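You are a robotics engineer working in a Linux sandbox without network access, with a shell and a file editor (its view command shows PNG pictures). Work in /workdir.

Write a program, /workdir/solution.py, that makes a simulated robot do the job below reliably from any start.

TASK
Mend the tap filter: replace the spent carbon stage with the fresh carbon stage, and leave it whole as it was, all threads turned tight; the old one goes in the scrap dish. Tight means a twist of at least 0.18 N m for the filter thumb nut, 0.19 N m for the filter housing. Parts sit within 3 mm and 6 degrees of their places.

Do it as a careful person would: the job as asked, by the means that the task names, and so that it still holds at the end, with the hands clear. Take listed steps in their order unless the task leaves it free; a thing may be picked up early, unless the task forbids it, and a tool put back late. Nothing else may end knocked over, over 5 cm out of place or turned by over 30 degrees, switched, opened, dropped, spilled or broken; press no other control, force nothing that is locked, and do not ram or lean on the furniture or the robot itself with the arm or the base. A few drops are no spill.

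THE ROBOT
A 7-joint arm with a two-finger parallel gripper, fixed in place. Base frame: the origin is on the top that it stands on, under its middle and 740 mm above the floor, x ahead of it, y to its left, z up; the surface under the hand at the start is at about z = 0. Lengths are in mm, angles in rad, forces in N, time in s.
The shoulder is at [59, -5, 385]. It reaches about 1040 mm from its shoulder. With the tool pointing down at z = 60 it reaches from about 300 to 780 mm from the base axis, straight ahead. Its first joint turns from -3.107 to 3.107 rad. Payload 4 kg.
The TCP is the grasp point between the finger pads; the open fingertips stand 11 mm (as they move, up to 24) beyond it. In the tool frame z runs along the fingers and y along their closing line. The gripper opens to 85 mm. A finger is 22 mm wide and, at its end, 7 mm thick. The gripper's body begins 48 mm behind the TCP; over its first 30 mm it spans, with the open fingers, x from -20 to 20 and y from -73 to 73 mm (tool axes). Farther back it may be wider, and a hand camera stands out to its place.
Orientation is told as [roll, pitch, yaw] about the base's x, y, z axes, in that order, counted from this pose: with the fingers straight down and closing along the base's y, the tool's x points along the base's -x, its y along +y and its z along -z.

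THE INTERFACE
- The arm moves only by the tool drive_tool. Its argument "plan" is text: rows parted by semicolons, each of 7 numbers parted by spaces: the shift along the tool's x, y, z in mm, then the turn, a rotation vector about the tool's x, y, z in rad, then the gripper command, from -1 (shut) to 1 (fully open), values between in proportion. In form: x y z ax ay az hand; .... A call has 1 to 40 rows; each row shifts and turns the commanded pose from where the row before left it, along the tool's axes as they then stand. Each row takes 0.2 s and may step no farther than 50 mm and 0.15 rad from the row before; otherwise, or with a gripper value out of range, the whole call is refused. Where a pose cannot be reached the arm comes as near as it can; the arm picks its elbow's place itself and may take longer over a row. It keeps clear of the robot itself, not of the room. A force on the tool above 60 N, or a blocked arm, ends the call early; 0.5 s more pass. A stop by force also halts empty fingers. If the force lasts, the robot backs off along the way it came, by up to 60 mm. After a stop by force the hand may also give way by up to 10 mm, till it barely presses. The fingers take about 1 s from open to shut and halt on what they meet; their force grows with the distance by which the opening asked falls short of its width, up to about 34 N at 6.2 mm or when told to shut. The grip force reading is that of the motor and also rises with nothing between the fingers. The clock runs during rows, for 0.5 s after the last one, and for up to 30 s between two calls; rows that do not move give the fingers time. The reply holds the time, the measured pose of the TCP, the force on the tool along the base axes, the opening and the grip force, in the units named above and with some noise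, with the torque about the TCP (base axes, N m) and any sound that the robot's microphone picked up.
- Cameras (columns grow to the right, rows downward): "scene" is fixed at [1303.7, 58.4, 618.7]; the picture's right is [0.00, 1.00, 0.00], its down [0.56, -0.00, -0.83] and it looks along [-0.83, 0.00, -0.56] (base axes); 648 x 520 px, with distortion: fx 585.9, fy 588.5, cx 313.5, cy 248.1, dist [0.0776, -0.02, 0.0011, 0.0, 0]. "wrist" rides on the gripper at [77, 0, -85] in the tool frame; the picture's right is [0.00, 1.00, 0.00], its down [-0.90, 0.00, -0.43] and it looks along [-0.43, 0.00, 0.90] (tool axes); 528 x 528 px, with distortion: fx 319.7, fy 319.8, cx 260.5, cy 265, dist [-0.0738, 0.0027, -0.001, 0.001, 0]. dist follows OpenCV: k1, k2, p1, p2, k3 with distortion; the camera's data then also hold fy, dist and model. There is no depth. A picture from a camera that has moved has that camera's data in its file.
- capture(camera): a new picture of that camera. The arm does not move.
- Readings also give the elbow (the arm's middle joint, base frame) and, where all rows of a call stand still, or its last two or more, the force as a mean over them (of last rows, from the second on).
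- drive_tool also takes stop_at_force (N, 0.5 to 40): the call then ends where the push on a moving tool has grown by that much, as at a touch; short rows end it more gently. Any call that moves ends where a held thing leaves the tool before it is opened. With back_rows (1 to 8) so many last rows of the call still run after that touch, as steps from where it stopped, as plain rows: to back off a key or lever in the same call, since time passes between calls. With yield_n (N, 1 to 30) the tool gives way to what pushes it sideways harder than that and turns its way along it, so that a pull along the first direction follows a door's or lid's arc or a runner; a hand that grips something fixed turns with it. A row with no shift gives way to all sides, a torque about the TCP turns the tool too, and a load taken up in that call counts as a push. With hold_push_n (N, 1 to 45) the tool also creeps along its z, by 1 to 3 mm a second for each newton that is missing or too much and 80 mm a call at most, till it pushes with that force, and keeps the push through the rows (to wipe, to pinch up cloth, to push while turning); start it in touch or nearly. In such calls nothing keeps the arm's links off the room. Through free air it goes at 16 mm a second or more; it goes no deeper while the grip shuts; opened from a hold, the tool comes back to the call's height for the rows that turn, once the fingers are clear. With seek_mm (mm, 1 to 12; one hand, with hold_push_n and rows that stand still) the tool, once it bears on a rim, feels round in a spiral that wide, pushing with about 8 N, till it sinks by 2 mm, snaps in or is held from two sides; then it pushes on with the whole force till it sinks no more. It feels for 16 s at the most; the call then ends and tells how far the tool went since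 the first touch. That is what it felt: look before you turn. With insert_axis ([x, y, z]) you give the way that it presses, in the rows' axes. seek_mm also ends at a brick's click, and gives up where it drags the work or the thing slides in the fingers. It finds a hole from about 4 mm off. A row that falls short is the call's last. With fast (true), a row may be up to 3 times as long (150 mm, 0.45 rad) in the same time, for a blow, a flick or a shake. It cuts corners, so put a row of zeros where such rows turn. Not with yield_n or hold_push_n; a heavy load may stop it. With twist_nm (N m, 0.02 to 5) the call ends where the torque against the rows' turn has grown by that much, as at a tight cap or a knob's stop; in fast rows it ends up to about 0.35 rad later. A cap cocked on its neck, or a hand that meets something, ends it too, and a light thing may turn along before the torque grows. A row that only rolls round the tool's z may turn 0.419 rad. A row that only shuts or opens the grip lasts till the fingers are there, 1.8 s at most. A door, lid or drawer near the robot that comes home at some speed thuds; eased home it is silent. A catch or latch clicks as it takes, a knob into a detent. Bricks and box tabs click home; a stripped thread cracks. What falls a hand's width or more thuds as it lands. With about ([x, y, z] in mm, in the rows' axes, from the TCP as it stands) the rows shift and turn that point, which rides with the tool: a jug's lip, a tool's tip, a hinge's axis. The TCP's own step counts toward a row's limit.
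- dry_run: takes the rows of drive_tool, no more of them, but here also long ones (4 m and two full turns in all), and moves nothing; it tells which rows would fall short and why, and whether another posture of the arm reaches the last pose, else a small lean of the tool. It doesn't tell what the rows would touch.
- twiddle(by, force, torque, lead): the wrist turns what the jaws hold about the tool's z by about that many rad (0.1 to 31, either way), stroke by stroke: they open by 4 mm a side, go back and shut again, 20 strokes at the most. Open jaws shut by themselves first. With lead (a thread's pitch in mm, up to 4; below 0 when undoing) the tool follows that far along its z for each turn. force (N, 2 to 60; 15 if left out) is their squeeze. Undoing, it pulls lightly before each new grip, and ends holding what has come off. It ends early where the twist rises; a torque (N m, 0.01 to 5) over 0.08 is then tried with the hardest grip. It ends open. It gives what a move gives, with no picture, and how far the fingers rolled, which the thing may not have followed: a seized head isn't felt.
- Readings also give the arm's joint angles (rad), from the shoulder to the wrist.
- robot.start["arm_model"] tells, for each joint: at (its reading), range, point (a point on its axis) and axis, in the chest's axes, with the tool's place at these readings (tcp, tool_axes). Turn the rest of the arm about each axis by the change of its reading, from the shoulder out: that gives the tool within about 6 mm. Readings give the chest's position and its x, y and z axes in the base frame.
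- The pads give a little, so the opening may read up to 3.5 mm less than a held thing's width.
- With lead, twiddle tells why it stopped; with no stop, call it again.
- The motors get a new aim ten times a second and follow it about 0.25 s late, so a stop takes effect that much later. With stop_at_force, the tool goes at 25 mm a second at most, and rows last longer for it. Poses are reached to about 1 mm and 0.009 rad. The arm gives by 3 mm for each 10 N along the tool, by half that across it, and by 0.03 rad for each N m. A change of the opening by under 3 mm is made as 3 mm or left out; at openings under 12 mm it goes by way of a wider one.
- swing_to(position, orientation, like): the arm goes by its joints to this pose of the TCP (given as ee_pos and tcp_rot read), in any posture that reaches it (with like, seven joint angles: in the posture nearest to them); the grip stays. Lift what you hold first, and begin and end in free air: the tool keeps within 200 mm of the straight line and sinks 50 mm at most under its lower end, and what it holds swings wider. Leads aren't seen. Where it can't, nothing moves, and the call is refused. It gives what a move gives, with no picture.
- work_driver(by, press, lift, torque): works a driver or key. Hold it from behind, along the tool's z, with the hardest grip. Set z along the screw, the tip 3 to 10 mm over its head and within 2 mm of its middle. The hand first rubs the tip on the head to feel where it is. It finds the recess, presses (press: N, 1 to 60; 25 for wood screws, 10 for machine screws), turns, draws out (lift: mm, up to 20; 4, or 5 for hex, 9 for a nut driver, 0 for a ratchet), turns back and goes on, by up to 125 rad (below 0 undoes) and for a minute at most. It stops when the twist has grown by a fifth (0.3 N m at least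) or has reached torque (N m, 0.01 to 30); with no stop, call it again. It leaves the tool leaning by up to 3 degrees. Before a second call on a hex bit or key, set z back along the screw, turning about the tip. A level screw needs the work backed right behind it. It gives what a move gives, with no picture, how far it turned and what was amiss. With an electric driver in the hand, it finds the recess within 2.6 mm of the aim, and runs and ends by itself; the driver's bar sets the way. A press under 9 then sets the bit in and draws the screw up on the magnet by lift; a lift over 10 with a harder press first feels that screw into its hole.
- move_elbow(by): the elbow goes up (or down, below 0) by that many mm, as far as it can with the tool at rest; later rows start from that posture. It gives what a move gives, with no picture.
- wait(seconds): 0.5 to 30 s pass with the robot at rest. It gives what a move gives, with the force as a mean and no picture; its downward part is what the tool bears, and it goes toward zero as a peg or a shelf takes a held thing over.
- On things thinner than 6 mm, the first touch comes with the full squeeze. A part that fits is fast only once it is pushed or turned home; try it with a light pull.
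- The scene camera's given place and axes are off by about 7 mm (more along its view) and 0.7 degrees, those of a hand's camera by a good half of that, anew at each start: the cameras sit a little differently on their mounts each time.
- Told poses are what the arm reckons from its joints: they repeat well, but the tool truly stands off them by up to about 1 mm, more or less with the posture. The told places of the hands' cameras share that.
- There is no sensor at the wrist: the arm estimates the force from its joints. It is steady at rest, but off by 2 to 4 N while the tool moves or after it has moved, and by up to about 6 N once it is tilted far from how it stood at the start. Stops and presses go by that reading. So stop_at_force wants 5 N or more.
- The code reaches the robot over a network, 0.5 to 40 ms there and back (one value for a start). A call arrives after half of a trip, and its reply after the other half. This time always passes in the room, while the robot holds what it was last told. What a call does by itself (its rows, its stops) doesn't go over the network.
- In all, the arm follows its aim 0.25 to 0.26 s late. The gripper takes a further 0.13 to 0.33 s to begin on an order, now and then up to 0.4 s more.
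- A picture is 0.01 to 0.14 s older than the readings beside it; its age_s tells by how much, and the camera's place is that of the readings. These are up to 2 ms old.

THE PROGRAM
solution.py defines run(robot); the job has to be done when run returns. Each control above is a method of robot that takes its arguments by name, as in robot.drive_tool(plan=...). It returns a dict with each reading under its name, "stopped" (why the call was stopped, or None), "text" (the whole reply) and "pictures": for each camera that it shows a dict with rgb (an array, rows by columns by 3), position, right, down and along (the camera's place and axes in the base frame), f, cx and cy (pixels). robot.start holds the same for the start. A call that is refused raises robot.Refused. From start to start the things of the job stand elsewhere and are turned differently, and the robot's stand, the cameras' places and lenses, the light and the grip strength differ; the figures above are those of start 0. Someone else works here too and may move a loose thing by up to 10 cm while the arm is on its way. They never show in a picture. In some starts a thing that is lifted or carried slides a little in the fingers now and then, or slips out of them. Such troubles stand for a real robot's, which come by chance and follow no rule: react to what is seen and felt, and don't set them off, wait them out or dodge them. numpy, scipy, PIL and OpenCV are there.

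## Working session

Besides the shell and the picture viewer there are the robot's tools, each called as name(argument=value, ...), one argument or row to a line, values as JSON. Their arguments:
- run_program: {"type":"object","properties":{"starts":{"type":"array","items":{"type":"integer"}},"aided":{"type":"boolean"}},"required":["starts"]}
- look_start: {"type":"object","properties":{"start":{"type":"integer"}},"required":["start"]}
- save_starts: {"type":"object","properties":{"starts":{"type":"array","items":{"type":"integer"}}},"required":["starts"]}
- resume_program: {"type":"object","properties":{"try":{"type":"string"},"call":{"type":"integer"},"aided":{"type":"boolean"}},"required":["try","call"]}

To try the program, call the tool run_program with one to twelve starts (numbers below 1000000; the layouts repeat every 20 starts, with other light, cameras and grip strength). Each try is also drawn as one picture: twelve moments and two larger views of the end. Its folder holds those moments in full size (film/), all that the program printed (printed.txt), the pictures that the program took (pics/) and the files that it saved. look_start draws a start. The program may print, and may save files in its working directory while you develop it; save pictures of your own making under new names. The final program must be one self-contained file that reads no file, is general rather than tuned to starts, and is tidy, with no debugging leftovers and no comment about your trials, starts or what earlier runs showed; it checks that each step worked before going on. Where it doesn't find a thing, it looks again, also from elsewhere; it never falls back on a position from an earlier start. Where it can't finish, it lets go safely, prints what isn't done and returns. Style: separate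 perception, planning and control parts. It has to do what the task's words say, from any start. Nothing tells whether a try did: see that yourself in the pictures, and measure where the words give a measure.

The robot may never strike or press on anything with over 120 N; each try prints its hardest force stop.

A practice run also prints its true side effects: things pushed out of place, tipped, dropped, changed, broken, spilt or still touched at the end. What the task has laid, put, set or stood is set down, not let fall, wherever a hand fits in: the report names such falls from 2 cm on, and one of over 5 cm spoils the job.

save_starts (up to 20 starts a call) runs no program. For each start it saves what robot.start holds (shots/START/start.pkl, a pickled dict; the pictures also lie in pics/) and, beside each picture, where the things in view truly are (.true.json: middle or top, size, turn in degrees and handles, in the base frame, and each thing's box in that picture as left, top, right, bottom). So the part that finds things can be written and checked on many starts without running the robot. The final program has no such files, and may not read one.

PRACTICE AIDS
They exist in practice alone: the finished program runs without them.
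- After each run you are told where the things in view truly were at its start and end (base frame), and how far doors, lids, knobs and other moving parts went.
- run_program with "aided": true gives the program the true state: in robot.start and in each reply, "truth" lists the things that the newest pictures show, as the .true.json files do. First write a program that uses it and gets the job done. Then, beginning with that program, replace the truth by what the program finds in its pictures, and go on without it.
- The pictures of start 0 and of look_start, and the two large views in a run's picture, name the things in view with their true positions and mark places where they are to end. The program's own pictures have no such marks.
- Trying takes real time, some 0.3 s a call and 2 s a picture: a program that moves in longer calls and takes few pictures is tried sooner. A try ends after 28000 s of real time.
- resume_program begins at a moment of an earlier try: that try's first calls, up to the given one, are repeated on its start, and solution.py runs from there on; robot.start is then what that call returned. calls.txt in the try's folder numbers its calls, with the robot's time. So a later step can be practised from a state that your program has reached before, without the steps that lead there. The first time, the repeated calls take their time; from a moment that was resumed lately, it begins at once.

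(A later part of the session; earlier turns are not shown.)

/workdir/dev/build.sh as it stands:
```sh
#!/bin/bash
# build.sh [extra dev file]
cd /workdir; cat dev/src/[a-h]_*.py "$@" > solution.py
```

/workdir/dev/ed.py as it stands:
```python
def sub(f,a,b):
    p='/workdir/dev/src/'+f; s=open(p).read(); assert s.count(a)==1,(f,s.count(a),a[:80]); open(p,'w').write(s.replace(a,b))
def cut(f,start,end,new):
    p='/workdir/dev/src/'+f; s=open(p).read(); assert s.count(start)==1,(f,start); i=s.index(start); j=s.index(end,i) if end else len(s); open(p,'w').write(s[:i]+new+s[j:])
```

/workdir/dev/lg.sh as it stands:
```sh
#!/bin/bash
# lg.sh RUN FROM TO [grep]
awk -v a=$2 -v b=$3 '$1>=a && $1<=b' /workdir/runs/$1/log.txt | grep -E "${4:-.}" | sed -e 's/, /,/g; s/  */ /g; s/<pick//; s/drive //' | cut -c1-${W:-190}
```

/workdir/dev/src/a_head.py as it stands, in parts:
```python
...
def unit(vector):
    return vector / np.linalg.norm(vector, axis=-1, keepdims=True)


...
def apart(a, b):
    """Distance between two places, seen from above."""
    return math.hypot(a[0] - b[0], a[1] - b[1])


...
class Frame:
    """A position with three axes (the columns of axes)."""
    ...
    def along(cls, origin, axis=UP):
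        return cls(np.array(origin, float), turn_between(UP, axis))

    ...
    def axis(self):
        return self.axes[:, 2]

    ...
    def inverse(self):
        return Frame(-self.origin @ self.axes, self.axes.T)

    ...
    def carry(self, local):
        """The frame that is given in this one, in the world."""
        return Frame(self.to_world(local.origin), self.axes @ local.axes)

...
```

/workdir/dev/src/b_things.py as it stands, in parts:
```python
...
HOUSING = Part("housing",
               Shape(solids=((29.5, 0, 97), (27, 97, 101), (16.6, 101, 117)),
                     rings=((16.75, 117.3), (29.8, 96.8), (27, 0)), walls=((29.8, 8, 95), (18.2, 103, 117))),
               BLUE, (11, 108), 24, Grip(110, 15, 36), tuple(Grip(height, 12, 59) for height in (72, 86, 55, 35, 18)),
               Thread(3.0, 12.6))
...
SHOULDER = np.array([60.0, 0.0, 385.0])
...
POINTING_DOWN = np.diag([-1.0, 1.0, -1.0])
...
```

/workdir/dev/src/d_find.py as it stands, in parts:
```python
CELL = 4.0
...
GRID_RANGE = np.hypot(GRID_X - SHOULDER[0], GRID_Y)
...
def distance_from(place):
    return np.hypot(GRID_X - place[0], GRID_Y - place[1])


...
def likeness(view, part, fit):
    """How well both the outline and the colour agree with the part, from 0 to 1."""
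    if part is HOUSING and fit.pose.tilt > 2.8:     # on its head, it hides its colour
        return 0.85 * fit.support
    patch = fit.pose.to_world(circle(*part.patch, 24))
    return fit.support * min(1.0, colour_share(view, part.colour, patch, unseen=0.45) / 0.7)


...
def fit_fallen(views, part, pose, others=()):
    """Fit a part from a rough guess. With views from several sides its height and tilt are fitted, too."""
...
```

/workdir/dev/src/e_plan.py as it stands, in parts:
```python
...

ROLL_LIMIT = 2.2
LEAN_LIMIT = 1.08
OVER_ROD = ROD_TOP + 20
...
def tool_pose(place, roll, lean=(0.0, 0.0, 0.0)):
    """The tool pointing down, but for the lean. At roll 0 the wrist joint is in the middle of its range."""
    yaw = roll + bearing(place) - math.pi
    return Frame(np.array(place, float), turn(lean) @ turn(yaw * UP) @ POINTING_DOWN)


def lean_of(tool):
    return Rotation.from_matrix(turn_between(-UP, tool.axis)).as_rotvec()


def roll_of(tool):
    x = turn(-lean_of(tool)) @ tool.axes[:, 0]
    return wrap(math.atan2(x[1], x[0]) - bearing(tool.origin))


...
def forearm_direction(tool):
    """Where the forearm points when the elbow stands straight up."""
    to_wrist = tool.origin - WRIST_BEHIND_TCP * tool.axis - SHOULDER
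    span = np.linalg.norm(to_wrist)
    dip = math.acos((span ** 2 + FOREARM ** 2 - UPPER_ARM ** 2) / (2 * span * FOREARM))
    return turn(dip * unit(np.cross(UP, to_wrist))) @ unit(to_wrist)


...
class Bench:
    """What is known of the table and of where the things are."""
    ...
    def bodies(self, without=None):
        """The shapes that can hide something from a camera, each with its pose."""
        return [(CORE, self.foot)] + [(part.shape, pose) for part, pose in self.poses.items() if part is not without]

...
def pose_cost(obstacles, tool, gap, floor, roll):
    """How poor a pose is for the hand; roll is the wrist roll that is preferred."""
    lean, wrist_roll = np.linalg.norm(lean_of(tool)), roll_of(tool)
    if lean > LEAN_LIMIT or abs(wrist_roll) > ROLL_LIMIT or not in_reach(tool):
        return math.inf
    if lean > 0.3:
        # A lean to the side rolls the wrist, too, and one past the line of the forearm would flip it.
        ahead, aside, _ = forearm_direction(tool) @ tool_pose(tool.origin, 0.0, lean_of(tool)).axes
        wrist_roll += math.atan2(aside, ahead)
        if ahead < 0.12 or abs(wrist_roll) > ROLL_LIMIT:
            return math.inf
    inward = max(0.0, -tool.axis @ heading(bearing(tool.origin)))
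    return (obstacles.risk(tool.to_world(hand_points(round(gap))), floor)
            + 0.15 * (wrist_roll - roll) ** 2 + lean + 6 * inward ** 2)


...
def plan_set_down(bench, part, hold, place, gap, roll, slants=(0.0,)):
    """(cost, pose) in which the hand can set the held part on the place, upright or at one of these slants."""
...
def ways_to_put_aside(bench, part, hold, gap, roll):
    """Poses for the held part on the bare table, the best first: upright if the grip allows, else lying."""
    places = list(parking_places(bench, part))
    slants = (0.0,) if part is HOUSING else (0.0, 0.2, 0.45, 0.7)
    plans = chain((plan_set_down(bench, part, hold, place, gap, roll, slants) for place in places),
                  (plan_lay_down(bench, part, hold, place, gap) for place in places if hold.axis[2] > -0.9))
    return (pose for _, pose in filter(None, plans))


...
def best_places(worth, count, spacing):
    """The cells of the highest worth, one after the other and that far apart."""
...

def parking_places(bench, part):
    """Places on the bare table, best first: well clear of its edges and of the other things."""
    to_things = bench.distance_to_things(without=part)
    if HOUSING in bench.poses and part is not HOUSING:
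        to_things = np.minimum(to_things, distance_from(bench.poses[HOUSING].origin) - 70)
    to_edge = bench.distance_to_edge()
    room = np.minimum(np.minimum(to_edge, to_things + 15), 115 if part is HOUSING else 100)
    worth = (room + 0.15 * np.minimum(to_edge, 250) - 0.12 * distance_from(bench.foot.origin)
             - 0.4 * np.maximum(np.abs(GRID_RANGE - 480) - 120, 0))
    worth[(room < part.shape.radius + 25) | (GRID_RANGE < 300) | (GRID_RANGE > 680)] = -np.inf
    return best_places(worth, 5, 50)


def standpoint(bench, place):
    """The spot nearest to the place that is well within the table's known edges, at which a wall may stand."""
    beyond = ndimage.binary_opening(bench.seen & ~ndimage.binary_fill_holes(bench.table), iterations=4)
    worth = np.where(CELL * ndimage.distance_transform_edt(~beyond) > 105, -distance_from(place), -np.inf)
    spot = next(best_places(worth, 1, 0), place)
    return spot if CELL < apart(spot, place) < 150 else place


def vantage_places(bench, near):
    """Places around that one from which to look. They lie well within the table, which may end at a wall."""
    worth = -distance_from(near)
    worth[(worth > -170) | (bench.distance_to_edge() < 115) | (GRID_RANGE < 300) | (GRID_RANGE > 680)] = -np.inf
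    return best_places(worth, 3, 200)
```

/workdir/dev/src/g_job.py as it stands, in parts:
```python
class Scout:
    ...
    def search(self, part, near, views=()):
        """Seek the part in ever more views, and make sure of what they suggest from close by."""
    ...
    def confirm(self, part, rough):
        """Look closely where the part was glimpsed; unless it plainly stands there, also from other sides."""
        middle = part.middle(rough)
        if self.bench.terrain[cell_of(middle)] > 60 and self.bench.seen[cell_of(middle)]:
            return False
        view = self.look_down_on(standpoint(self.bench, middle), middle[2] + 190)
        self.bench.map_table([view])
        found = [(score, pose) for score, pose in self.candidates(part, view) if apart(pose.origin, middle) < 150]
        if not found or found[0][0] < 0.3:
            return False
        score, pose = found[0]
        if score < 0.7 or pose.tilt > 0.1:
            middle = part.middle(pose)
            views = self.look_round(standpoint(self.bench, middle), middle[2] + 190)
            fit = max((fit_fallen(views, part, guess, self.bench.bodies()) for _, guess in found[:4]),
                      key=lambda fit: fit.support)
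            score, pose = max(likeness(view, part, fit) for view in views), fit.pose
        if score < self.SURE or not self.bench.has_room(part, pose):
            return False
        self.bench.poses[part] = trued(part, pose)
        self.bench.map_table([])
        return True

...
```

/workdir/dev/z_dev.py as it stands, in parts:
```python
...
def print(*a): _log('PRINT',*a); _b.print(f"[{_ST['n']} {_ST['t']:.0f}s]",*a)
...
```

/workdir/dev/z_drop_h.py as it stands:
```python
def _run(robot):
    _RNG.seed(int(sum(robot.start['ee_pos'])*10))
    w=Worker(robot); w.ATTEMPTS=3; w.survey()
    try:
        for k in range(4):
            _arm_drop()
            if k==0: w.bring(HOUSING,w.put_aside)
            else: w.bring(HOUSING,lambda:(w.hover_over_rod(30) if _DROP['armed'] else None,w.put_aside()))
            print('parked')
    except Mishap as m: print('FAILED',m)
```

```bash
cd /workdir; W=200 dev/lg.sh 025_start109 94 205 'plan_grip|take |lower_onto|confirm|track ' | head -30; W=200 dev/lg.sh 025_start108 90 190 'plan_grip|take |lower_onto|confirm|PRINT' | head -30
```

```text
 103 145.6 PIC 20 from_hand<look_down_on<confirm
 112 160.0 confirm housing True (0.91,0.91) mid [542.6,-31.7,29.5] tilt 90 T [542.0,-31.0,30.0] tilt 90 yaw -152.0
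 112 160.0 plan_grip housing cost 9.9 lean [-0.58,-0.04,0.0] roll 2.2 h 72
 113 162.3 set_fingers<hover_over<take p [542.9,-31.6,220.1] r [0.0,-0.002,1.08] F [-0.2,-0.4,0.3] tq 0.04 g 78.4 j [0.5,-1.6] 
 117 172.9 track housing True (0.89,0.89) [569.7,-82.4,29.5] ax [-0.473,0.881,-0.0] T [542.0,-31.0,30.0] tilt 90 yaw -152.0
 120 178.1 set_fingers<shut_fingers<take p [534.9,-12.6,39.7] r [-0.302,-0.501,-0.93] F [0.5,0.2,1.2] tq -0.3 g 58.0 j [-0.1,1.0] 
 123 180.2 take [-62.8,-0.5,48.3] ax [0.866,0.007,-0.499]
 129 187.1 feel<lower_onto<put_aside p [525.9,-24.4,52.5] r [0.025,-0.522,-1.669] F [0.1,-0.2,-0.6] tq -0.11 g 58.0 j [-0.0,0.5] {'stop_at_force': 7.0}
 130 189.3 feel<lower_onto<put_aside p [526.4,-24.1,39.9] r [0.025,-0.522,-1.67] F [-1.0,-0.4,1.6] tq -0.03 g 58.0 j [-0.0,0.5] {'stop_at_force': 6.0} stopped in row 8: the force on the tool changed b
 130 189.3 lower_onto True goal [518.5,-102.2,29.5] at [519.3,-102.3,29.3]
 134 193.2 track housing True (0.83,0.83) [519.4,-102.2,29.5] ax [0.091,0.996,-0.0] T [525.0,-44.0,30.0] tilt 90 yaw 175.0
 134 193.2 plan_grip housing cost 7.1 lean [-0.78,0.07,0.0] roll 1.5 h 72
 135 194.7 set_fingers<hover_over<take p [526.2,-23.3,103.8] r [0.026,-0.527,-1.671] F [0.2,0.2,1.2] tq -0.11 g 78.4 j [-0.1,0.6] 
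 140 198.8 track housing True (0.69,0.69) [519.5,-101.8,29.5] ax [0.087,0.996,-0.0] T [525.0,-44.0,30.0] tilt 90 yaw 175.0
 143 204.0 set_fingers<shut_fingers<take p [527.0,-21.7,39.0] r [0.0,-0.789,-1.654] F [0.6,-0.4,2.7] tq -0.18 g 58.0 j [0.0,0.5] 
 146 206.1 take [-50.2,-0.1,64.1] ax [0.705,0.002,-0.71]
 152 212.5 feel<lower_onto<put_aside p [526.1,-21.9,51.1] r [0.0,-0.789,-1.663] F [1.5,0.1,0.7] tq -0.18 g 58.0 j [0.0,0.5] {'stop_at_force': 7.0}
 153 214.9 feel<lower_onto<put_aside p [526.6,-21.9,39.0] r [0.0,-0.789,-1.663] F [0.4,-0.6,1.4] tq -0.09 g 58.0 j [0.0,0.5] {'stop_at_force': 6.0} stopped in row 9: the force on the tool changed by a
 153 214.9 lower_onto True goal [518.5,-102.2,29.5] at [519.1,-102.4,29.5]
 157 218.9 track housing True (0.77,0.77) [519.2,-102.1,29.5] ax [0.093,0.996,-0.0] T [525.0,-45.0,29.0] tilt 90 yaw 174.0
 157 218.9 plan_grip housing cost 7.1 lean [-0.78,0.07,0.0] roll 1.5 h 72
 158 220.4 set_fingers<hover_over<take p [526.0,-21.8,103.8] r [0.0,-0.789,-1.663] F [0.5,0.4,1.1] tq -0.09 g 78.4 j [0.0,0.5] 
 163 224.1 track housing True (0.65,0.65) [519.5,-102.4,29.5] ax [0.091,0.996,-0.0] T [525.0,-45.0,29.0] tilt 90 yaw 174.0
 166 229.3 set_fingers<shut_fingers<take p [527.1,-22.3,38.9] r [-0.002,-0.781,-1.663] F [0.6,-0.7,2.1] tq -0.22 g 58.0 j [0.0,0.5] 
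 169 231.4 take [-50.6,0.2,63.4] ax [0.71,-0.002,-0.704]
 175 237.7 feel<lower_onto<put_aside p [525.9,-22.2,50.4] r [-0.002,-0.781,-1.663] F [0.1,-0.2,1.1] tq -0.03 g 58.0 j [0.0,0.5] {'stop_at_force': 7.0}
 176 240.1 feel<lower_onto<put_aside p [526.3,-22.4,38.9] r [-0.002,-0.781,-1.663] F [0.4,-0.8,1.6] tq -0.13 g 58.0 j [0.0,0.5] {'stop_at_force': 6.0} stopped in row 9: the force on the tool changed b
 176 240.1 lower_onto True goal [518.5,-102.2,29.5] at [518.9,-102.7,29.5]
 180 244.0 track housing True (0.89,0.89) [518.7,-102.5,29.5] ax [0.092,0.996,-0.0] T [524.0,-45.0,29.0] tilt 90 yaw 175.0
 180 244.0 plan_grip housing cost 7.1 lean [-0.78,0.07,0.0] roll 1.5 h 72
 90 131.6 PRINT DROP housing at 64 -> 141 z 30 tilt 90
 90 131.6 PRINT Housing: dropped.
 99 142.0 PIC 20 from_hand<look_down_on<confirm
 108 156.7 confirm housing True (0.88,0.88) mid [667.6,-147.8,29.3] tilt 90 T [667.0,-147.0,30.0] tilt 90 yaw -171.0
 108 156.7 plan_grip housing cost 7.3 lean [-0.78,-0.12,0.0] roll 1.9 h 72
 109 158.8 set_fingers<hover_over<take p [667.0,-147.8,219.4] r [-0.004,0.0,0.909] F [-0.1,-0.5,1.4] tq -0.1 g 78.4 j [0.5,-1.7] 
 116 174.8 set_fingers<shut_fingers<take p [663.8,-125.2,37.7] r [-0.002,-0.785,-1.417] F [-2.1,-0.2,-1.5] tq 0.08 g 58.4 j [0.1,0.8] 
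 119 176.8 take [-51.6,-0.2,63.3] ax [0.707,0.004,-0.707]
 121 178.6 PRINT Housing: stopped in row 1: the held thing left the tool; the commanded pose is now the measured one.
 130 192.4 PIC 27 from_hand<look_down_on<confirm
 139 207.8 confirm housing True (0.87,0.87) mid [691.8,-158.1,29.5] tilt 90 T [692.0,-158.0,29.0] tilt 90 yaw -163.0
 139 207.8 plan_grip housing cost 7.3 lean [-0.75,-0.23,0.0] roll 2.1 h 72
 140 210.0 set_fingers<hover_over<take p [691.1,-158.3,219.2] r [-0.003,-0.003,0.895] F [-0.2,-0.2,0.4] tq -0.08 g 78.9 j [0.5,-1.8] 
 148 226.9 set_fingers<shut_fingers<take p [685.2,-136.5,39.0] r [0.0,-0.789,-1.279] F [-2.9,0.4,-1.0] tq 0.64 g 58.0 j [0.2,0.9] 
 151 228.9 take [-50.4,1.1,64.2] ax [0.705,-0.013,-0.71]
 158 241.6 feel<lower_onto<put_aside p [705.4,-113.4,93.0] r [-0.016,0.784,-1.81] F [-0.2,-0.5,1.7] tq -0.28 g 58.0 j [-0.2,2.1] {'stop_at_force': 7.0}
 159 244.1 feel<lower_onto<put_aside p [705.9,-113.4,81.3] r [-0.018,0.782,-1.81] F [0.0,-0.4,0.6] tq -0.24 g 58.0 j [-0.2,2.1] {'stop_at_force': 6.0} stopped in row 9: the force on the tool changed b
 159 244.1 lower_onto True goal [708.0,-104.0,0.0] at [708.1,-104.1,0.2]
 163 248.2 plan_grip housing cost 0.0 lean [0.0,0.0,0.0] roll 1.7 h 110
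 164 249.8 set_fingers<hover_over<take p [705.8,-113.0,161.9] r [-0.017,0.784,-1.81] F [0.8,0.0,0.7] tq -0.39 g 55.2 j [-0.2,2.0] 
 171 258.5 wait rest<from_hand<take p [707.5,-103.9,124.1] r [0.002,-0.005,-1.571] F [-0.8,1.0,0.4] tq -0.05 g 55.2 j [0.2,1.8] 
 173 260.1 set_fingers<shut_fingers<take p [707.5,-103.9,124.1] r [0.002,-0.005,-1.571] F [-0.8,1.0,0.4] tq -0.05 g 35.6 j [0.2,1.8] 
 176 262.2 take [1.0,-0.2,124.1] ax [-0.005,0.002,-1.0]
 182 268.7 feel<lower_onto<put_aside p [620.1,-117.1,135.1] r [0.0,-0.005,-1.571] F [-1.8,-0.4,0.8] tq 0.05 g 35.6 j [0.2,1.9] {'stop_at_force': 7.0}
 183 271.3 feel<lower_onto<put_aside p [620.3,-117.2,124.2] r [0.0,-0.005,-1.571] F [-1.7,-0.5,0.6] tq 0.16 g 35.6 j [0.2,1.9] {'stop_at_force': 6.0} stopped in row 10: the force on the tool changed b
 183 271.3 lower_onto True goal [620.0,-116.0,0.0] at [620.1,-116.9,0.1]
 187 274.9 PRINT parked
 187 274.9 plan_grip housing cost 0.0 lean [0.0,0.0,0.0] roll 1.8 h 110
 188 276.1 set_fingers<hover_over<take p [619.9,-117.2,174.3] r [0.004,-0.007,-1.571] F [-0.8,-0.6,-0.7] tq -0.08 g 55.7 j [0.2,1.9] 
```

```bash
cd /workdir && cat > dev/t30.py <<'E'
import sys,re,glob,ast
sys.path.insert(0,'dev')
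from env import *
for f in sorted(glob.glob('runs/02[345]_*/log.txt')):
    L=open(f).read().split('\n')
    for i,l in enumerate(L):
        if ('feel<lower_onto<put_aside' in l and "6.0}" in l) or 'fell short' in l:
            if 'fell short' in l: l=L[i-1]; tag='SHORT'
            else: tag=''
            m=re.search(r'p (\[.*?\]) r (\[.*?\]).* j (\[.*?\])',l)
            if not m: continue
            p,r,j=[ast.literal_eval(g) for g in m.groups()]
            t=Frame(np.array(p),Rotation.from_euler('xyz',r).as_matrix()@POINTING_DOWN)
            ln=np.linalg.norm(lean_of(t))
            if (ln>0.4 and p[2]>60) or tag:
                try: a,s,_=forearm_direction(t)@tool_pose(t.origin,0,lean_of(t)).axes
                except Exception: a=s=float('nan')
                print(f[5:17],l.split()[0],tag,f'r {apart(p,SHOULDER):.0f} z {p[2]:.0f} lean {ln:.2f} roll {roll_of(t):.2f} ahead {a:.2f} aside {s:.2f} pred {roll_of(t)+math.atan2(s,a):.2f} j {j}')
E
python3 dev/t30.py
```

```text
023_start105 134  r 487 z 80 lean 0.79 roll 0.22 ahead -0.86 aside 0.08 pred 3.26 j [0.1, 0.0]
023_start109 194  r 449 z 81 lean 0.78 roll 0.92 ahead -0.37 aside 0.60 pred 3.05 j [-0.8, 2.7]
023_start109 304  r 455 z 82 lean 1.05 roll 1.25 ahead 0.68 aside -0.73 pred 0.43 j [-0.2, 0.3]
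023_start109 314  r 497 z 82 lean 1.05 roll 1.19 ahead 0.79 aside -0.60 pred 0.54 j [-0.2, 0.5]
023_start109 323  r 449 z 82 lean 1.06 roll 1.40 ahead 0.52 aside -0.84 pred 0.39 j [-0.2, 0.3]
023_start109 333  r 549 z 82 lean 1.05 roll 1.17 ahead 0.86 aside -0.42 pred 0.71 j [-0.1, 0.7]
023_start109 342  r 398 z 82 lean 1.06 roll -1.39 ahead 0.47 aside 0.85 pred -0.32 j [-0.3, -0.5]
023_start109 427  r 487 z 82 lean 0.79 roll -1.34 ahead 0.67 aside 0.67 pred -0.56 j [-0.4, -0.8]
023_start109 503  r 488 z 81 lean 0.78 roll -1.21 ahead 0.76 aside 0.61 pred -0.54 j [-0.0, -0.6]
023_start111 136  r 530 z 78 lean 0.78 roll 1.28 ahead 0.78 aside -0.59 pred 0.63 j [-0.0, 0.6]
023_start111 220  r 529 z 83 lean 0.79 roll 1.41 ahead 0.69 aside -0.66 pred 0.64 j [-0.3, 0.5]
023_start115 153  r 490 z 89 lean 0.78 roll 0.93 ahead -0.28 aside 0.64 pred 2.90 j [-0.2, 2.9]
024_start103 129  r 565 z 79 lean 1.05 roll -0.75 ahead -0.57 aside -0.64 pred -3.05 j [0.2, 0.0]
024_start107 139  r 493 z 79 lean 1.04 roll 0.01 ahead -1.00 aside -0.00 pred -3.13 j [0.1, -0.1]
024_start107 222  r 494 z 79 lean 1.05 roll -0.39 ahead -0.98 aside -0.08 pred -3.45 j [-0.3, -0.1]
024_start109 132  r 468 z 82 lean 0.79 roll 0.90 ahead -0.38 aside 0.59 pred 3.05 j [0.3, -0.1]
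024_start109 200 SHORT r 454 z 173 lean 0.79 roll -0.64 ahead 0.95 aside 0.27 pred -0.36 j [1.0, -3.1]
024_start109 206 SHORT r 448 z 169 lean 0.75 roll -0.83 ahead 0.92 aside 0.39 pred -0.43 j [1.2, -3.1]
024_start111 194 SHORT r 358 z 220 lean 0.00 roll -1.25 ahead 0.62 aside 0.00 pred -1.25 j [2.0, -3.0]
024_start113 206  r 570 z 62 lean 1.05 roll 0.21 ahead -0.96 aside 0.10 pred 3.25 j [-0.6, 0.8]
024_start113 352  r 580 z 81 lean 0.78 roll 1.65 ahead 0.60 aside -0.71 pred 0.78 j [0.7, 1.2]
024_start115 129  r 486 z 80 lean 0.79 roll 0.51 ahead -0.71 aside 0.29 pred 3.27 j [-0.1, 0.2]
024_start115 212  r 488 z 81 lean 0.79 roll 0.74 ahead -0.50 aside 0.49 pred 3.11 j [0.4, -0.2]
024_start115 280 SHORT r 500 z 173 lean 0.79 roll 2.64 ahead -0.49 aside -0.40 pred 0.18 j [1.9, 0.5]
024_start115 304  r 488 z 81 lean 0.79 roll 0.83 ahead -0.43 aside 0.55 pred 3.06 j [-0.0, -0.1]
024_start115 370 SHORT r 548 z 326 lean 0.00 roll -0.65 ahead 0.96 aside 0.00 pred -0.65 j [1.8, -3.0]
024_start115 395 SHORT r 523 z 257 lean 0.53 roll -0.33 ahead 0.20 aside -0.26 pred -1.23 j [1.2, -2.5]
024_start116 225  r 550 z 81 lean 0.79 roll -0.26 ahead -0.70 aside -0.18 pred -3.15 j [0.1, -0.1]
024_start116 306  r 550 z 81 lean 0.79 roll 0.48 ahead -0.59 aside 0.34 pred 3.09 j [-0.5, 0.5]
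025_start108 159  r 656 z 81 lean 0.78 roll 1.51 ahead 0.80 aside 0.57 pred 2.13 j [-0.2, 2.1]
025_start108 296  r 653 z 82 lean 0.79 roll 1.65 ahead 0.89 aside 0.45 pred 2.11 j [-0.2, 2.1]
025_start108 430  r 653 z 81 lean 0.79 roll 1.70 ahead 0.91 aside 0.42 pred 2.13 j [-0.7, 2.0]
025_start115 145  r 493 z 78 lean 1.04 roll 1.78 ahead 0.17 aside -0.92 pred 0.40 j [-0.0, 0.4]
```

```bash
cd /workdir && python3 - <<'E'
import sys; sys.path.insert(0,'dev')
from ed import *
sub('dev/src/e_plan.py',"ROLL_LIMIT = 2.2\n","ROLL_LIMIT, WRIST_JOINT_LIMIT = 2.2, 2.75\n")
sub('dev/src/e_plan.py',"if ahead < 0.12 or abs(wrist_roll) > ROLL_LIMIT:","if ahead < 0.12 or abs(wrist_roll) > WRIST_JOINT_LIMIT:")
E
cat dev/ed.py dev/env.py; cat > dev/t31.py <<'E'
import sys; sys.path.insert(0,'dev')
from env import *
b=Bench(); b.foot=Frame.along([0,-800,0])
for o,a in (([-50.6,0.2,63.4],[0.71,0,-0.704]),([50.6,0.2,63.4],[-0.71,0,-0.704]),([-62.8,-0.5,48.3],[0.866,0.007,-0.499]),([62.8,-0.5,48.3],[-0.866,0.007,-0.499])):
    h=Frame.along(o,unit(np.array(a)))
    for r in (310,350,400,450,500,550,600,650):
        p=plan_set_down(b,HOUSING,h,np.array([60+r,0,0.]),72,0.5)
        if p:
            t=p[1].carry(h.inverse()); ah,s,_=forearm_direction(t)@tool_pose(t.origin,0,lean_of(t)).axes
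            print(o[0],r,f'{p[0]:.1f} roll {roll_of(t):.2f} ahead {ah:.2f} pred {roll_of(t)+math.atan2(s,ah):.2f}')
        else: print(o[0],r,None)
E
python3 dev/t31.py
```

```text
def sub(f,a,b):
    p='/workdir/dev/src/'+f; s=open(p).read(); assert s.count(a)==1,(f,s.count(a),a[:80]); open(p,'w').write(s.replace(a,b))
def cut(f,start,end,new):
    p='/workdir/dev/src/'+f; s=open(p).read(); assert s.count(start)==1,(f,start); i=s.index(start); j=s.index(end,i) if end else len(s); open(p,'w').write(s[:i]+new+s[j:])
import glob,pickle,time
for _f in sorted(glob.glob('dev/src/[a-h]_*.py')): exec(compile(open(_f).read(),_f,'exec'))
from dev.data import *
from dev.mont import montage
np.set_printoptions(precision=2,suppress=True,linewidth=200)
def toolof(l): return Frame(np.array(l['p']),Rotation.from_euler('xyz',l['rpy']).as_matrix()@np.diag([-1.,1,-1]))
def draw(v,shape,pose,others=(),zoom=3,half=73):
    pts,n=outline(v,shape,pose,others); px=v.project(pose.to_world(pts)); c=np.clip(v.project(pose.to_world([0,0,shape.height/2])).astype(int),0,v.size-1)
    im=cv2.copyMakeBorder(v.smooth[...,::-1].astype(np.uint8),half,half,half,half,0)[c[1]:c[1]+2*half,c[0]:c[0]+2*half]
    im=cv2.resize(im,None,fx=zoom,fy=zoom,interpolation=cv2.INTER_CUBIC)
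    for p in (px-c+half+.5)*zoom-.5: cv2.circle(im,tuple(np.rint(p).astype(int)),1,(0,255,255),-1)
    return im
NAME={'housing':'filter housing','thumb nut':'filter thumb nut'}
def truth(l,part): return l['truth'][NAME.get(part.name,part.name)]
def calibrated(run):
    L=load_run(run); m=np.zeros(6)
    fix=fixture(run)
    V=lambda i:View(load_pic(L[i]['png']),toolof(L[i]).carry(fix),m,toolof(L[i]),L[i]['gap']) if L[i]['cam']=='wrist' else View(load_pic(L[i]['png']))
    idx=[i for i,l in enumerate(L) if 'look_round' in l['who'] or (i<9 and '<listcomp>' in l['who'])][:6]
    vs=[V(i) for i in idx]; T=np.array(L[idx[0]]['truth']['filter housing']['centre'],float); T[2]=0
    f=calibrate(vs[:3],Frame.along(T)); f=calibrate(vs,f.pose); m[:]=f.mount
    return L,V,f.pose
def profile(samples,shape,vary,values):
    """mean edge strength across the outline as one parameter varies; vary(value)->Shape with only that edge"""
    out=[]
    for val in values:
        sh=vary(val); tot=[]
        for v,pose,others in samples:
            pts,n=outline(v,Shape(shape.solids,sh.rings,sh.walls),pose,others)
            if not len(pts): continue
            px=v.project(pose.to_world(pts)); g=lambda o:cv2.remap(v.smooth,(px[:,:1]+o*n[:,:1]).astype(np.float32),(px[:,1:]+o*n[:,1:]).astype(np.float32),cv2.INTER_CUBIC)[:,0]
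            a,b=g(-.5),g(.5); tot.append(np.mean(np.linalg.norm(a-b,axis=1)/(a.mean(1)+40)))
        out.append(np.mean(tot) if tot else 0)
    return np.array(out)
def peaks(values,p):
    return [(round(float(values[i]),2),round(float(p[i]),3)) for i in range(1,len(p)-1) if p[i]>p[i-1] and p[i]>=p[i+1] and p[i]>0.3*p.max()]

import os
def fixture(run):
    if os.path.exists(run+'/fixture.json'): o,a=json.load(open(run+'/fixture.json')); return Frame(np.array(o),np.array(a))
    return Frame(np.array([77.0,0,-85]),turn([0,-0.4435,0])@turn(math.pi/2*UP))
-50.6 310 None
-50.6 350 None
-50.6 400 None
-50.6 450 None
-50.6 500 None
-50.6 550 None
-50.6 600 None
-50.6 650 1.2 roll 1.59 ahead 0.83 pred 2.16
50.6 310 1.1 roll 1.28 ahead 0.38 pred 0.19
50.6 350 0.8 roll 1.54 ahead 0.18 pred 0.21
50.6 400 0.8 roll 1.55 ahead 0.29 pred 0.33
50.6 450 0.8 roll 1.55 ahead 0.39 pred 0.45
50.6 500 0.8 roll 1.81 ahead 0.20 pred 0.50
50.6 550 0.8 roll 1.82 ahead 0.32 pred 0.64
50.6 600 0.8 roll 2.08 ahead 0.13 pred 0.68
50.6 650 0.8 roll 2.08 ahead 0.26 pred 0.85
-62.8 310 None
-62.8 350 None
-62.8 400 None
-62.8 450 None
-62.8 500 None
-62.8 550 None
-62.8 600 None
-62.8 650 2.1 roll -1.57 ahead 0.84 pred -2.14
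62.8 310 1.5 roll 1.26 ahead 0.43 pred 0.16
62.8 350 1.1 roll 1.52 ahead 0.18 pred 0.15
62.8 400 1.1 roll 1.53 ahead 0.28 pred 0.26
62.8 450 1.1 roll 1.53 ahead 0.38 pred 0.37
62.8 500 1.1 roll 1.80 ahead 0.13 pred 0.37
62.8 550 1.1 roll 1.80 ahead 0.25 pred 0.50
62.8 600 1.1 roll 1.80 ahead 0.38 pred 0.64
62.8 650 1.1 roll 1.80 ahead 0.52 pred 0.80Traceback (most recent call last):
  File "<stdin>", line 3, in <module>
  File "/workdir/dev/ed.py", line 2, in sub
    p='/workdir/dev/src/'+f; s=open(p).read(); assert s.count(a)==1,(f,s.count(a),a[:80]); open(p,'w').write(s.replace(a,b))
                               ~~~~^^^
FileNotFoundError: [Errno 2] No such file or directory: '/workdir/dev/src/dev/src/e_plan.py'
```

```bash
cd /workdir && python3 - <<'E'
import sys; sys.path.insert(0,'dev')
from ed import *
sub('e_plan.py',"ROLL_LIMIT = 2.2\n","ROLL_LIMIT, WRIST_JOINT_LIMIT = 2.2, 2.75\n")
sub('e_plan.py',"if ahead < 0.12 or abs(wrist_roll) > ROLL_LIMIT:","if ahead < 0.12 or abs(wrist_roll) > WRIST_JOINT_LIMIT:")
E
python3 dev/t31.py | grep '^-'
```

```text
-50.6 310 None
-50.6 350 None
-50.6 400 None
-50.6 450 1.5 roll 1.59 ahead 0.39 pred 2.69
-50.6 500 1.4 roll 1.59 ahead 0.50 pred 2.57
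-50.6 550 1.4 roll 1.59 ahead 0.61 pred 2.45
-50.6 600 1.3 roll 1.59 ahead 0.72 pred 2.32
-50.6 650 1.2 roll 1.59 ahead 0.83 pred 2.16
-62.8 310 None
-62.8 350 None
-62.8 400 None
-62.8 450 2.2 roll 1.87 ahead 0.67 pred 2.71
-62.8 500 1.8 roll 1.61 ahead 0.49 pred 2.65
-62.8 550 1.7 roll 1.61 ahead 0.61 pred 2.52
-62.8 600 1.6 roll 1.60 ahead 0.72 pred 2.37
-62.8 650 1.6 roll 1.34 ahead 0.52 pred 2.34
```

```bash
cd /workdir && python3 - <<'E'
import sys; sys.path.insert(0,'dev')
from ed import *
sub('e_plan.py','''    places = list(parking_places(bench, part))
''','''    sideways = hold.axis[2] > -0.9
    places = list(parking_places(bench, part, 480 if sideways else 300))    # a leaning hand needs room
''')
sub('e_plan.py',"for place in places if hold.axis[2] > -0.9))","for place in places if sideways))")
sub('e_plan.py',"def parking_places(bench, part):","def parking_places(bench, part, nearest):")
sub('e_plan.py',"(room < part.shape.radius + 25) | (GRID_RANGE < 300)","(room < part.shape.radius + 25) | (GRID_RANGE < nearest)")
E
dev/build.sh dev/z_dev.py dev/z_drop.py dev/z_drop_h.py && python3 -c "import solution"
```

```text
(no output)
```

run_program(
  starts=[103,109,111,113,115,116],
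  aided=true,
)

```text
start 103: the program ran to its end; ended at 491 s after 368 calls; force stops 0; side effects: none; picture: runs/026_start103/film.png
truly, at the start (base frame, mm): filter foot middle [439.0, -153.0, 62.0], turned 164.0 degrees; mineral stage middle [448.0, -132.0, 36.0], turned 164.0 degrees; fresh carbon stage middle [551.0, 7.0, 12.0], turned -152.0 degrees; sediment stage middle [448.0, -132.0, 84.0], turned 164.0 degrees; filter thumb nut middle [448.0, -132.0, 103.0], turned 164.0 degrees; filter housing middle [448.0, -132.0, 83.0], turned 164.0 degrees; spent carbon stage middle [448.0, -132.0, 60.0], turned 164.0 degrees; filter scrap top [364.0, 96.0, 5.0], turned 139.0 degrees; leaflet middle [312.0, -360.0, 133.0], turned 136.0 degrees; scrap dish middle [364.0, 96.0, 13.0], turned 139.0 degrees
truly, at the end (base frame, mm): filter foot middle [439.0, -153.0, 62.0], turned 164.0 degrees; mineral stage middle [448.0, -132.0, 36.0], turned 164.0 degrees; fresh carbon stage middle [551.0, 14.0, 12.0], turned -147.0 degrees; sediment stage middle [448.0, -132.0, 84.0], turned 164.0 degrees; filter thumb nut middle [448.0, -132.0, 103.0], turned 164.0 degrees; filter housing middle [609.0, -168.0, 59.0], turned 64.0 degrees; spent carbon stage middle [448.0, -132.0, 60.0], turned 164.0 degrees; filter scrap top [364.0, 96.0, 5.0], turned 139.0 degrees; leaflet middle [312.0, -360.0, 133.0], turned 136.0 degrees; scrap dish middle [364.0, 96.0, 13.0], turned 139.0 degrees
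[89 122s] DROP housing at 51 -> 151 z 29 tilt 90
[89 122s] Housing: dropped.
[155 213s] parked
[172 233s] DROP housing at 0 -> 0 z 89 tilt 0
[172 233s] Housing: dropped.
[206 279s] parked
[223 304s] DROP housing at 58 -> 149 z 30 tilt 90
[223 304s] Housing: dropped.
[287 388s] parked
[304 407s] DROP housing at 47 -> 130 z 30 tilt 90
[304 407s] Housing: dropped.
[368 492s] parked

start 109: the program ran to its end; ended at 495 s after 372 calls; force stops 0; side effects: none; picture: runs/026_start109/film.png
truly, at the start (base frame, mm): filter foot middle [605.0, -190.0, 62.0], turned 141.0 degrees; mineral stage middle [622.0, -175.0, 36.0], turned 141.0 degrees; fresh carbon stage middle [401.0, -236.0, 12.0], turned -51.0 degrees; sediment stage middle [622.0, -175.0, 84.0], turned 141.0 degrees; filter thumb nut middle [622.0, -175.0, 103.0], turned 141.0 degrees; filter housing middle [622.0, -175.0, 83.0], turned 141.0 degrees; spent carbon stage middle [622.0, -175.0, 60.0], turned 141.0 degrees; filter scrap top [345.0, -121.0, 5.0], turned 144.0 degrees; leaflet middle [289.0, -442.0, 133.0], turned 117.0 degrees; scrap dish middle [345.0, -121.0, 13.0], turned 144.0 degrees
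truly, at the end (base frame, mm): filter foot middle [605.0, -190.0, 62.0], turned 141.0 degrees; mineral stage middle [622.0, -175.0, 36.0], turned 141.0 degrees; fresh carbon stage middle [401.0, -236.0, 12.0], turned -51.0 degrees; sediment stage middle [622.0, -175.0, 84.0], turned 141.0 degrees; filter thumb nut middle [622.0, -175.0, 103.0], turned 141.0 degrees; filter housing middle [508.0, -53.0, 59.0], turned -136.0 degrees; spent carbon stage middle [622.0, -175.0, 60.0], turned 141.0 degrees; filter scrap top [345.0, -121.0, 5.0], turned 144.0 degrees; scrap dish middle [345.0, -121.0, 13.0], turned 144.0 degrees; leaflet middle [289.0, -442.0, 133.0], turned 117.0 degrees
[92 131s] DROP housing at 91 -> 162 z 30 tilt 90
[92 131s] Housing: dropped.
[158 223s] parked
[175 243s] DROP housing at 35 -> 121 z 29 tilt 90
[175 243s] Housing: dropped.
[240 330s] parked
[257 348s] DROP housing at 35 -> 161 z 59 tilt 0
[257 348s] Housing: dropped.
[289 384s] parked
[306 405s] DROP housing at 46 -> 328 z 30 tilt 90
[306 405s] Housing: dropped.
[372 495s] parked

start 111: the program ran to its end; ended at 557 s after 404 calls; force stops 0; side effects: none; picture: runs/026_start111/film.png
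truly, at the start (base frame, mm): filter foot middle [634.0, -238.0, 62.0], turned -179.0 degrees; mineral stage middle [638.0, -215.0, 36.0], turned -179.0 degrees; fresh carbon stage middle [464.0, -102.0, 12.0], turned -108.0 degrees; sediment stage middle [638.0, -215.0, 84.0], turned -179.0 degrees; filter housing middle [638.0, -215.0, 83.0], turned -179.0 degrees; spent carbon stage middle [638.0, -215.0, 60.0], turned -179.0 degrees; filter scrap top [345.0, -36.0, 5.0], turned 104.0 degrees; scrap dish middle [345.0, -36.0, 13.0], turned 104.0 degrees; leaflet middle [355.0, -411.0, 133.0], turned 145.0 degrees
truly, at the end (base frame, mm): filter foot middle [634.0, -238.0, 62.0], turned -179.0 degrees; mineral stage middle [638.0, -215.0, 36.0], turned -179.0 degrees; fresh carbon stage middle [464.0, -102.0, 12.0], turned -108.0 degrees; sediment stage middle [638.0, -215.0, 84.0], turned -179.0 degrees; filter thumb nut middle [638.0, -215.0, 103.0], turned -179.0 degrees; filter housing middle [584.0, -60.0, 59.0], turned 177.0 degrees; spent carbon stage middle [638.0, -215.0, 60.0], turned -179.0 degrees; filter scrap top [345.0, -36.0, 5.0], turned 104.0 degrees; scrap dish middle [345.0, -36.0, 13.0], turned 104.0 degrees; leaflet middle [355.0, -411.0, 133.0], turned 145.0 degrees
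[92 128s] DROP housing at 91 -> 123 z 29 tilt 90
[92 128s] Housing: dropped.
[157 216s] parked
[174 236s] DROP housing at 57 -> 141 z 30 tilt 90
[174 236s] Housing: dropped.
[205 285s] Housing: stopped in row 2: the held thing left the tool; the commanded pose is now the measured one.
[270 376s] parked
[287 397s] DROP housing at 0 -> 0 z 89 tilt 0
[287 397s] Housing: dropped.
[322 443s] parked
[339 469s] DROP housing at 12 -> 95 z 40 tilt 109
[339 469s] Housing: dropped.
[404 557s] parked

start 113: the program ran to its end; ended at 220 s after 152 calls; force stops 0; side effects: none; picture: runs/026_start113/film.png
truly, at the start (base frame, mm): filter foot middle [356.0, 336.0, 62.0], turned 86.0 degrees; mineral stage middle [378.0, 331.0, 36.0], turned 86.0 degrees; fresh carbon stage middle [548.0, 445.0, 12.0], turned -3.0 degrees; sediment stage middle [378.0, 331.0, 84.0], turned 86.0 degrees; filter housing middle [378.0, 331.0, 83.0], turned 86.0 degrees; spent carbon stage middle [378.0, 331.0, 60.0], turned 86.0 degrees; filter scrap top [531.0, 613.0, 5.0], turned 11.0 degrees
truly, at the end (base frame, mm): filter foot middle [356.0, 336.0, 62.0], turned 86.0 degrees; mineral stage middle [378.0, 331.0, 36.0], turned 86.0 degrees; fresh carbon stage middle [548.0, 445.0, 12.0], turned -3.0 degrees; sediment stage middle [378.0, 331.0, 84.0], turned 86.0 degrees; filter thumb nut middle [378.0, 331.0, 103.0], turned 87.0 degrees; filter housing middle [538.0, 312.0, 59.0], turned 44.0 degrees; spent carbon stage middle [378.0, 331.0, 60.0], turned 86.0 degrees; filter scrap top [531.0, 613.0, 5.0], turned 11.0 degrees; leaflet middle [309.0, 763.0, 133.0], turned 28.0 degrees; scrap dish middle [531.0, 613.0, 13.0], turned 11.0 degrees
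[90 130s] DROP housing at 23 -> 161 z 59 tilt 180
[90 130s] Housing: dropped.
[147 213s] Housing: the arm fell short of its aim.
[150 218s] Housing: the arm fell short of its aim.
[152 220s] FAILED too many mishaps with the housing

start 115: the program ran to its end; ended at 540 s after 402 calls; force stops 0; side effects: none; picture: runs/026_start115/film.png
truly, at the start (base frame, mm): filter foot middle [112.0, -569.0, 62.0], turned 89.0 degrees; mineral stage middle [135.0, -573.0, 36.0], turned 89.0 degrees; fresh carbon stage middle [250.0, -332.0, 12.0], turned 8.0 degrees; sediment stage middle [135.0, -573.0, 84.0], turned 89.0 degrees; filter thumb nut middle [135.0, -573.0, 103.0], turned 89.0 degrees; filter housing middle [135.0, -573.0, 83.0], turned 89.0 degrees; spent carbon stage middle [135.0, -573.0, 60.0], turned 89.0 degrees; filter scrap top [47.0, -247.0, 5.0], turned 81.0 degrees; leaflet middle [-165.0, -509.0, 133.0], turned 83.0 degrees; scrap dish middle [47.0, -247.0, 13.0], turned 81.0 degrees
truly, at the end (base frame, mm): filter foot middle [112.0, -569.0, 62.0], turned 89.0 degrees; mineral stage middle [135.0, -573.0, 36.0], turned 89.0 degrees; fresh carbon stage middle [250.0, -332.0, 12.0], turned 8.0 degrees; sediment stage middle [135.0, -573.0, 84.0], turned 89.0 degrees; filter thumb nut middle [135.0, -573.0, 103.0], turned 89.0 degrees; filter housing middle [250.0, -456.0, 59.0], turned -153.0 degrees; spent carbon stage middle [135.0, -573.0, 60.0], turned 89.0 degrees; filter scrap top [47.0, -247.0, 5.0], turned 81.0 degrees; scrap dish middle [47.0, -247.0, 13.0], turned 81.0 degrees; leaflet middle [-165.0, -509.0, 133.0], turned 83.0 degrees
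[92 132s] DROP housing at 79 -> 149 z 30 tilt 90
[92 132s] Housing: dropped.
[156 214s] parked
[173 234s] DROP housing at 69 -> 143 z 30 tilt 90
[173 234s] Housing: dropped.
[238 325s] parked
[255 344s] DROP housing at 57 -> 128 z 30 tilt 90
[255 344s] Housing: dropped.
[321 437s] parked
[338 459s] DROP housing at 0 -> 27 z 135 tilt 29
[338 459s] Housing: dropped.
[402 540s] parked

start 116: the program ran to its end; ended at 1381 s after 922 calls; force stops 0; side effects: none; picture: runs/026_start116/film.png
truly, at the start (base frame, mm): filter foot middle [669.0, -253.0, 62.0], turned -119.0 degrees; mineral stage middle [651.0, -239.0, 36.0], turned -119.0 degrees; fresh carbon stage middle [509.0, -148.0, 12.0], turned 100.0 degrees; sediment stage middle [651.0, -239.0, 84.0], turned -119.0 degrees; filter thumb nut middle [651.0, -239.0, 103.0], turned -119.0 degrees; filter housing middle [651.0, -239.0, 83.0], turned -119.0 degrees; spent carbon stage middle [651.0, -239.0, 60.0], turned -119.0 degrees; filter scrap top [321.0, -233.0, 5.0], turned 170.0 degrees; scrap dish middle [321.0, -233.0, 13.0], turned 170.0 degrees
truly, at the end (base frame, mm): filter foot middle [670.0, -253.0, 62.0], turned -117.0 degrees; mineral stage middle [652.0, -239.0, 36.0], turned -117.0 degrees; fresh carbon stage middle [509.0, -148.0, 12.0], turned 100.0 degrees; sediment stage middle [652.0, -239.0, 84.0], turned -117.0 degrees; filter thumb nut middle [652.0, -239.0, 103.0], turned -117.0 degrees; filter housing middle [1010.0, 89.0, 29.0], turned -142.0 degrees; spent carbon stage middle [652.0, -239.0, 60.0], turned -117.0 degrees; filter scrap top [321.0, -233.0, 5.0], turned 170.0 degrees; leaflet middle [386.0, -544.0, 133.0], turned -159.0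 degrees; scrap dish middle [321.0, -233.0, 13.0], turned 170.0 degrees
[106 154s] DROP housing at 26 -> 165 z 59 tilt 180
[106 154s] Housing: dropped.
[206 302s] parked
[223 321s] DROP housing at 45 -> 159 z 30 tilt 90
[223 321s] Housing: dropped.
[289 406s] parked
[306 426s] DROP housing at 23 -> 487 z 29 tilt 90
[306 426s] Housing: dropped.
[597 866s] Housing: the housing is nowhere to be seen.
[920 1379s] Housing: the housing is nowhere to be seen.
[922 1381s] FAILED too many mishaps with the housing
```

```bash
cd /workdir; W=230 dev/lg.sh 026_start113 108 152 | grep -vE 'PIC|rest<|candidates' | head -50
```

```text
 109 155.3 confirm housing False (0.16,0.33) T [538.0,312.0,59.0] tilt 180 yaw 44.0
 110 156.8 move<_move<travel p [420.0,305.0,219.9] r [-0.001,0.0,1.848] F [-0.3,0.0,-0.5] tq -0.07 g 62.4 j [0.7,-1.5] 
 113 161.0 move<_move<travel p [324.2,343.3,220.0] r [-0.002,0.002,2.057] F [0.3,-0.8,0.1] tq 0.02 g 62.4 j [0.7,-1.6] 
 116 166.0 move<_move<travel p [324.7,344.2,220.2] r [0.003,0.0,-2.228] F [-0.3,-1.3,-0.9] tq -0.12 g 62.4 j [0.1,0.1] 
 119 170.9 move<_move<travel p [324.9,343.3,219.7] r [0.002,0.004,-0.227] F [-0.1,0.1,-1.3] tq -0.17 g 62.4 j [-0.4,1.7] 
 121 171.9 confirm housing False (0.0,0.29) T [538.0,312.0,59.0] tilt 180 yaw 44.0
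 123 177.9 move<_move<travel p [535.9,314.0,247.5] r [-0.005,0.004,-0.555] F [-0.8,-0.4,0.0] tq 0.16 g 62.4 j [-0.3,1.8] 
 126 181.8 move<_move<travel p [539.4,311.4,247.8] r [-0.005,0.002,-0.564] F [-0.9,0.1,0.0] tq 0.17 g 62.4 j [-0.3,1.8] 
 129 186.7 move<_move<travel p [539.6,311.8,248.2] r [-0.006,0.002,-2.566] F [-0.1,-0.2,-0.7] tq 0.02 g 62.4 j [0.2,0.1] 
 132 191.7 move<_move<travel p [539.0,311.4,248.4] r [-0.002,-0.003,1.712] F [0.5,-0.4,0.6] tq 0.11 g 62.4 j [0.7,-1.7] 
 134 192.7 confirm housing False (0.13,0.73) T [538.0,312.0,59.0] tilt 180 yaw 44.0
 135 196.8 move<_move<travel p [591.7,707.7,247.8] r [-0.555,-0.231,2.138] F [-0.9,-0.4,-0.3] tq -0.01 g 62.4 j [0.6,-1.9] 
 138 199.3 move<_move<travel p [548.1,663.8,247.5] r [-0.368,-0.162,2.109] F [-0.4,0.2,-0.4] tq -0.2 g 62.4 j [0.6,-1.9] 
 141 204.4 move<_move<travel p [547.9,664.1,247.1] r [0.005,0.401,-2.197] F [-0.6,-0.2,-0.6] tq -0.2 g 62.4 j [0.4,0.1] 
 144 209.4 move<_move<travel p [547.8,664.0,248.4] r [0.37,-0.166,-0.234] F [-1.0,0.0,-0.7] tq -0.02 g 62.4 j [0.2,2.0] 
 146 210.4 confirm housing False (0.0,0.24) T [538.0,312.0,59.0] tilt 180 yaw 44.0
 147 212.7 move<_move<travel p [545.2,801.6,247.4] r [0.686,-0.293,-0.227] F [-1.8,-1.0,0.2] tq -0.24 g 62.4 j [0.4,2.0] out of reach,approached as far as the arm can: row 6 (row 6: joint 4 at its end (1 is at the shoulder); short
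 147 212.7 PRINT Housing: the arm fell short of its aim.
 148 214.0 set_fingers<let_go<<module> p [545.4,801.6,247.8] r [0.686,-0.293,-0.227] F [-1.9,-1.0,0.3] tq -0.24 g 74.4 j [0.4,2.0] 
 149 215.0 move<_move<rise_to p [545.2,801.2,247.5] r [0.747,-0.309,-0.243] F [-2.2,-1.1,-0.2] tq -0.27 g 74.4 j [0.4,2.1] 
 150 217.6 move<_move<travel p [545.0,801.8,302.1] r [0.724,-0.291,-0.235] F [-0.9,-1.7,-1.1] tq -0.18 g 74.4 j [0.5,2.0] out of reach,approached as far as the arm can: row 7 (row 7: joint 4 at its end (1 is at the shoulder); shor
 150 217.6 PRINT Housing: the arm fell short of its aim.
 151 218.7 set_fingers<let_go<<module> p [545.0,801.8,302.1] r [0.724,-0.291,-0.235] F [-0.9,-1.7,-1.0] tq -0.19 g 85.2 j [0.5,2.0] 
 152 219.7 move<_move<rise_to p [545.1,801.5,302.0] r [0.777,-0.311,-0.246] F [-1.5,-1.6,-0.9] tq -0.35 g 85.2 j [0.4,2.1] 
 152 219.7 PRINT FAILED too many mishaps with the housing
```

```bash
cd /workdir && python3 - <<'E'
import sys; sys.path.insert(0,'dev')
from ed import *
cut('e_plan.py','def standpoint(bench, place):','def vantage_places','''def standpoint(bench, place):
    """A spot near the place that is in easy reach and well within the table's edges, at which a wall may stand."""
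    beyond = ndimage.binary_opening(bench.seen & ~ndimage.binary_fill_holes(bench.table), iterations=4)
    worth = 3 * np.minimum(CELL * ndimage.distance_transform_edt(~beyond), 105) - distance_from(place)
    worth[(GRID_RANGE < 270) | (GRID_RANGE > 750)] = -np.inf
    return next(best_places(worth, 1, 0))


''')
sub('g_job.py','''            fit = max((fit_fallen(views, part, guess, self.bench.bodies()) for _, guess in found[:4]),
                      key=lambda fit: fit.support)
            score, pose = max(likeness(view, part, fit) for view in views), fit.pose
''','''            fits = [fit_fallen(views, part, guess, self.bench.bodies()) for _, guess in found[:5]]
            score, pose = max(((likeness(view, part, fit), fit.pose) for fit in fits for view in views),
                              key=lambda item: item[0])
''')
E
W=330 dev/lg.sh 026_start113 90 134 'candidates|PIC' | head -30
```

```text
 96 135.3 PIC 19 from_hand<look_down_on<lookouts
 96 135.3 candidates housing 0.43 [379.8,333.3,26.0] ax [0.0,0.0,1.0]; 0.40 [475.2,284.8,29.5] ax [-0.936,0.353,0.0]; 0.39 [380.3,332.2,24.0] ax [0.0,0.0,1.0] T [538.0,312.0,59.0] tilt 180 yaw 44.0
 100 140.7 PIC 20 from_hand<look_down_on<confirm
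 100 140.7 candidates housing 0.52 [625.2,274.3,29.5] ax [-0.905,0.425,0.0]; 0.50 [625.1,274.1,29.5] ax [-0.903,0.43,0.0]; 0.47 [540.0,311.2,117.0] ax [-0.0,-0.0,-1.0] T [538.0,312.0,59.0] tilt 180 yaw 44.0
 103 145.4 PIC 21 from_hand<look_down_on<look_round
 106 150.4 PIC 22 from_hand<look_down_on<look_round
 109 155.3 PIC 23 from_hand<look_down_on<look_round
 112 157.8 PIC 24 from_hand<look_down_on<confirm
 112 157.8 candidates housing 0.43 [252.4,397.2,29.5] ax [0.938,-0.347,-0.0]; 0.38 [256.8,390.2,29.5] ax [0.965,-0.263,0.0]; 0.35 [390.9,455.9,29.5] ax [-0.325,-0.946,-0.0] T [538.0,312.0,59.0] tilt 180 yaw 44.0
 115 162.0 PIC 25 from_hand<look_down_on<look_round
 118 167.0 PIC 26 from_hand<look_down_on<look_round
 121 171.9 PIC 27 from_hand<look_down_on<look_round
 122 171.9 PIC 28 from_outside<lookouts<search
 122 171.9 candidates housing 0.58 [535.8,314.3,117.0] ax [-0.0,-0.0,-1.0]; 0.51 [519.9,753.7,0.0] ax [0.0,0.0,1.0]; 0.41 [467.8,774.6,117.0] ax [0.0,-0.0,-1.0] T [538.0,312.0,59.0] tilt 180 yaw 44.0
 125 178.9 PIC 29 from_hand<look_down_on<confirm
 125 178.9 candidates housing 0.54 [539.1,311.7,117.0] ax [-0.0,-0.0,-1.0]; 0.40 [308.6,228.6,29.5] ax [0.439,0.898,0.0]; 0.38 [528.2,318.8,0.0] ax [0.0,0.0,1.0] T [538.0,312.0,59.0] tilt 180 yaw 44.0
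 128 182.8 PIC 30 from_hand<look_down_on<look_round
 131 187.7 PIC 31 from_hand<look_down_on<look_round
 134 192.7 PIC 32 from_hand<look_down_on<look_round
```

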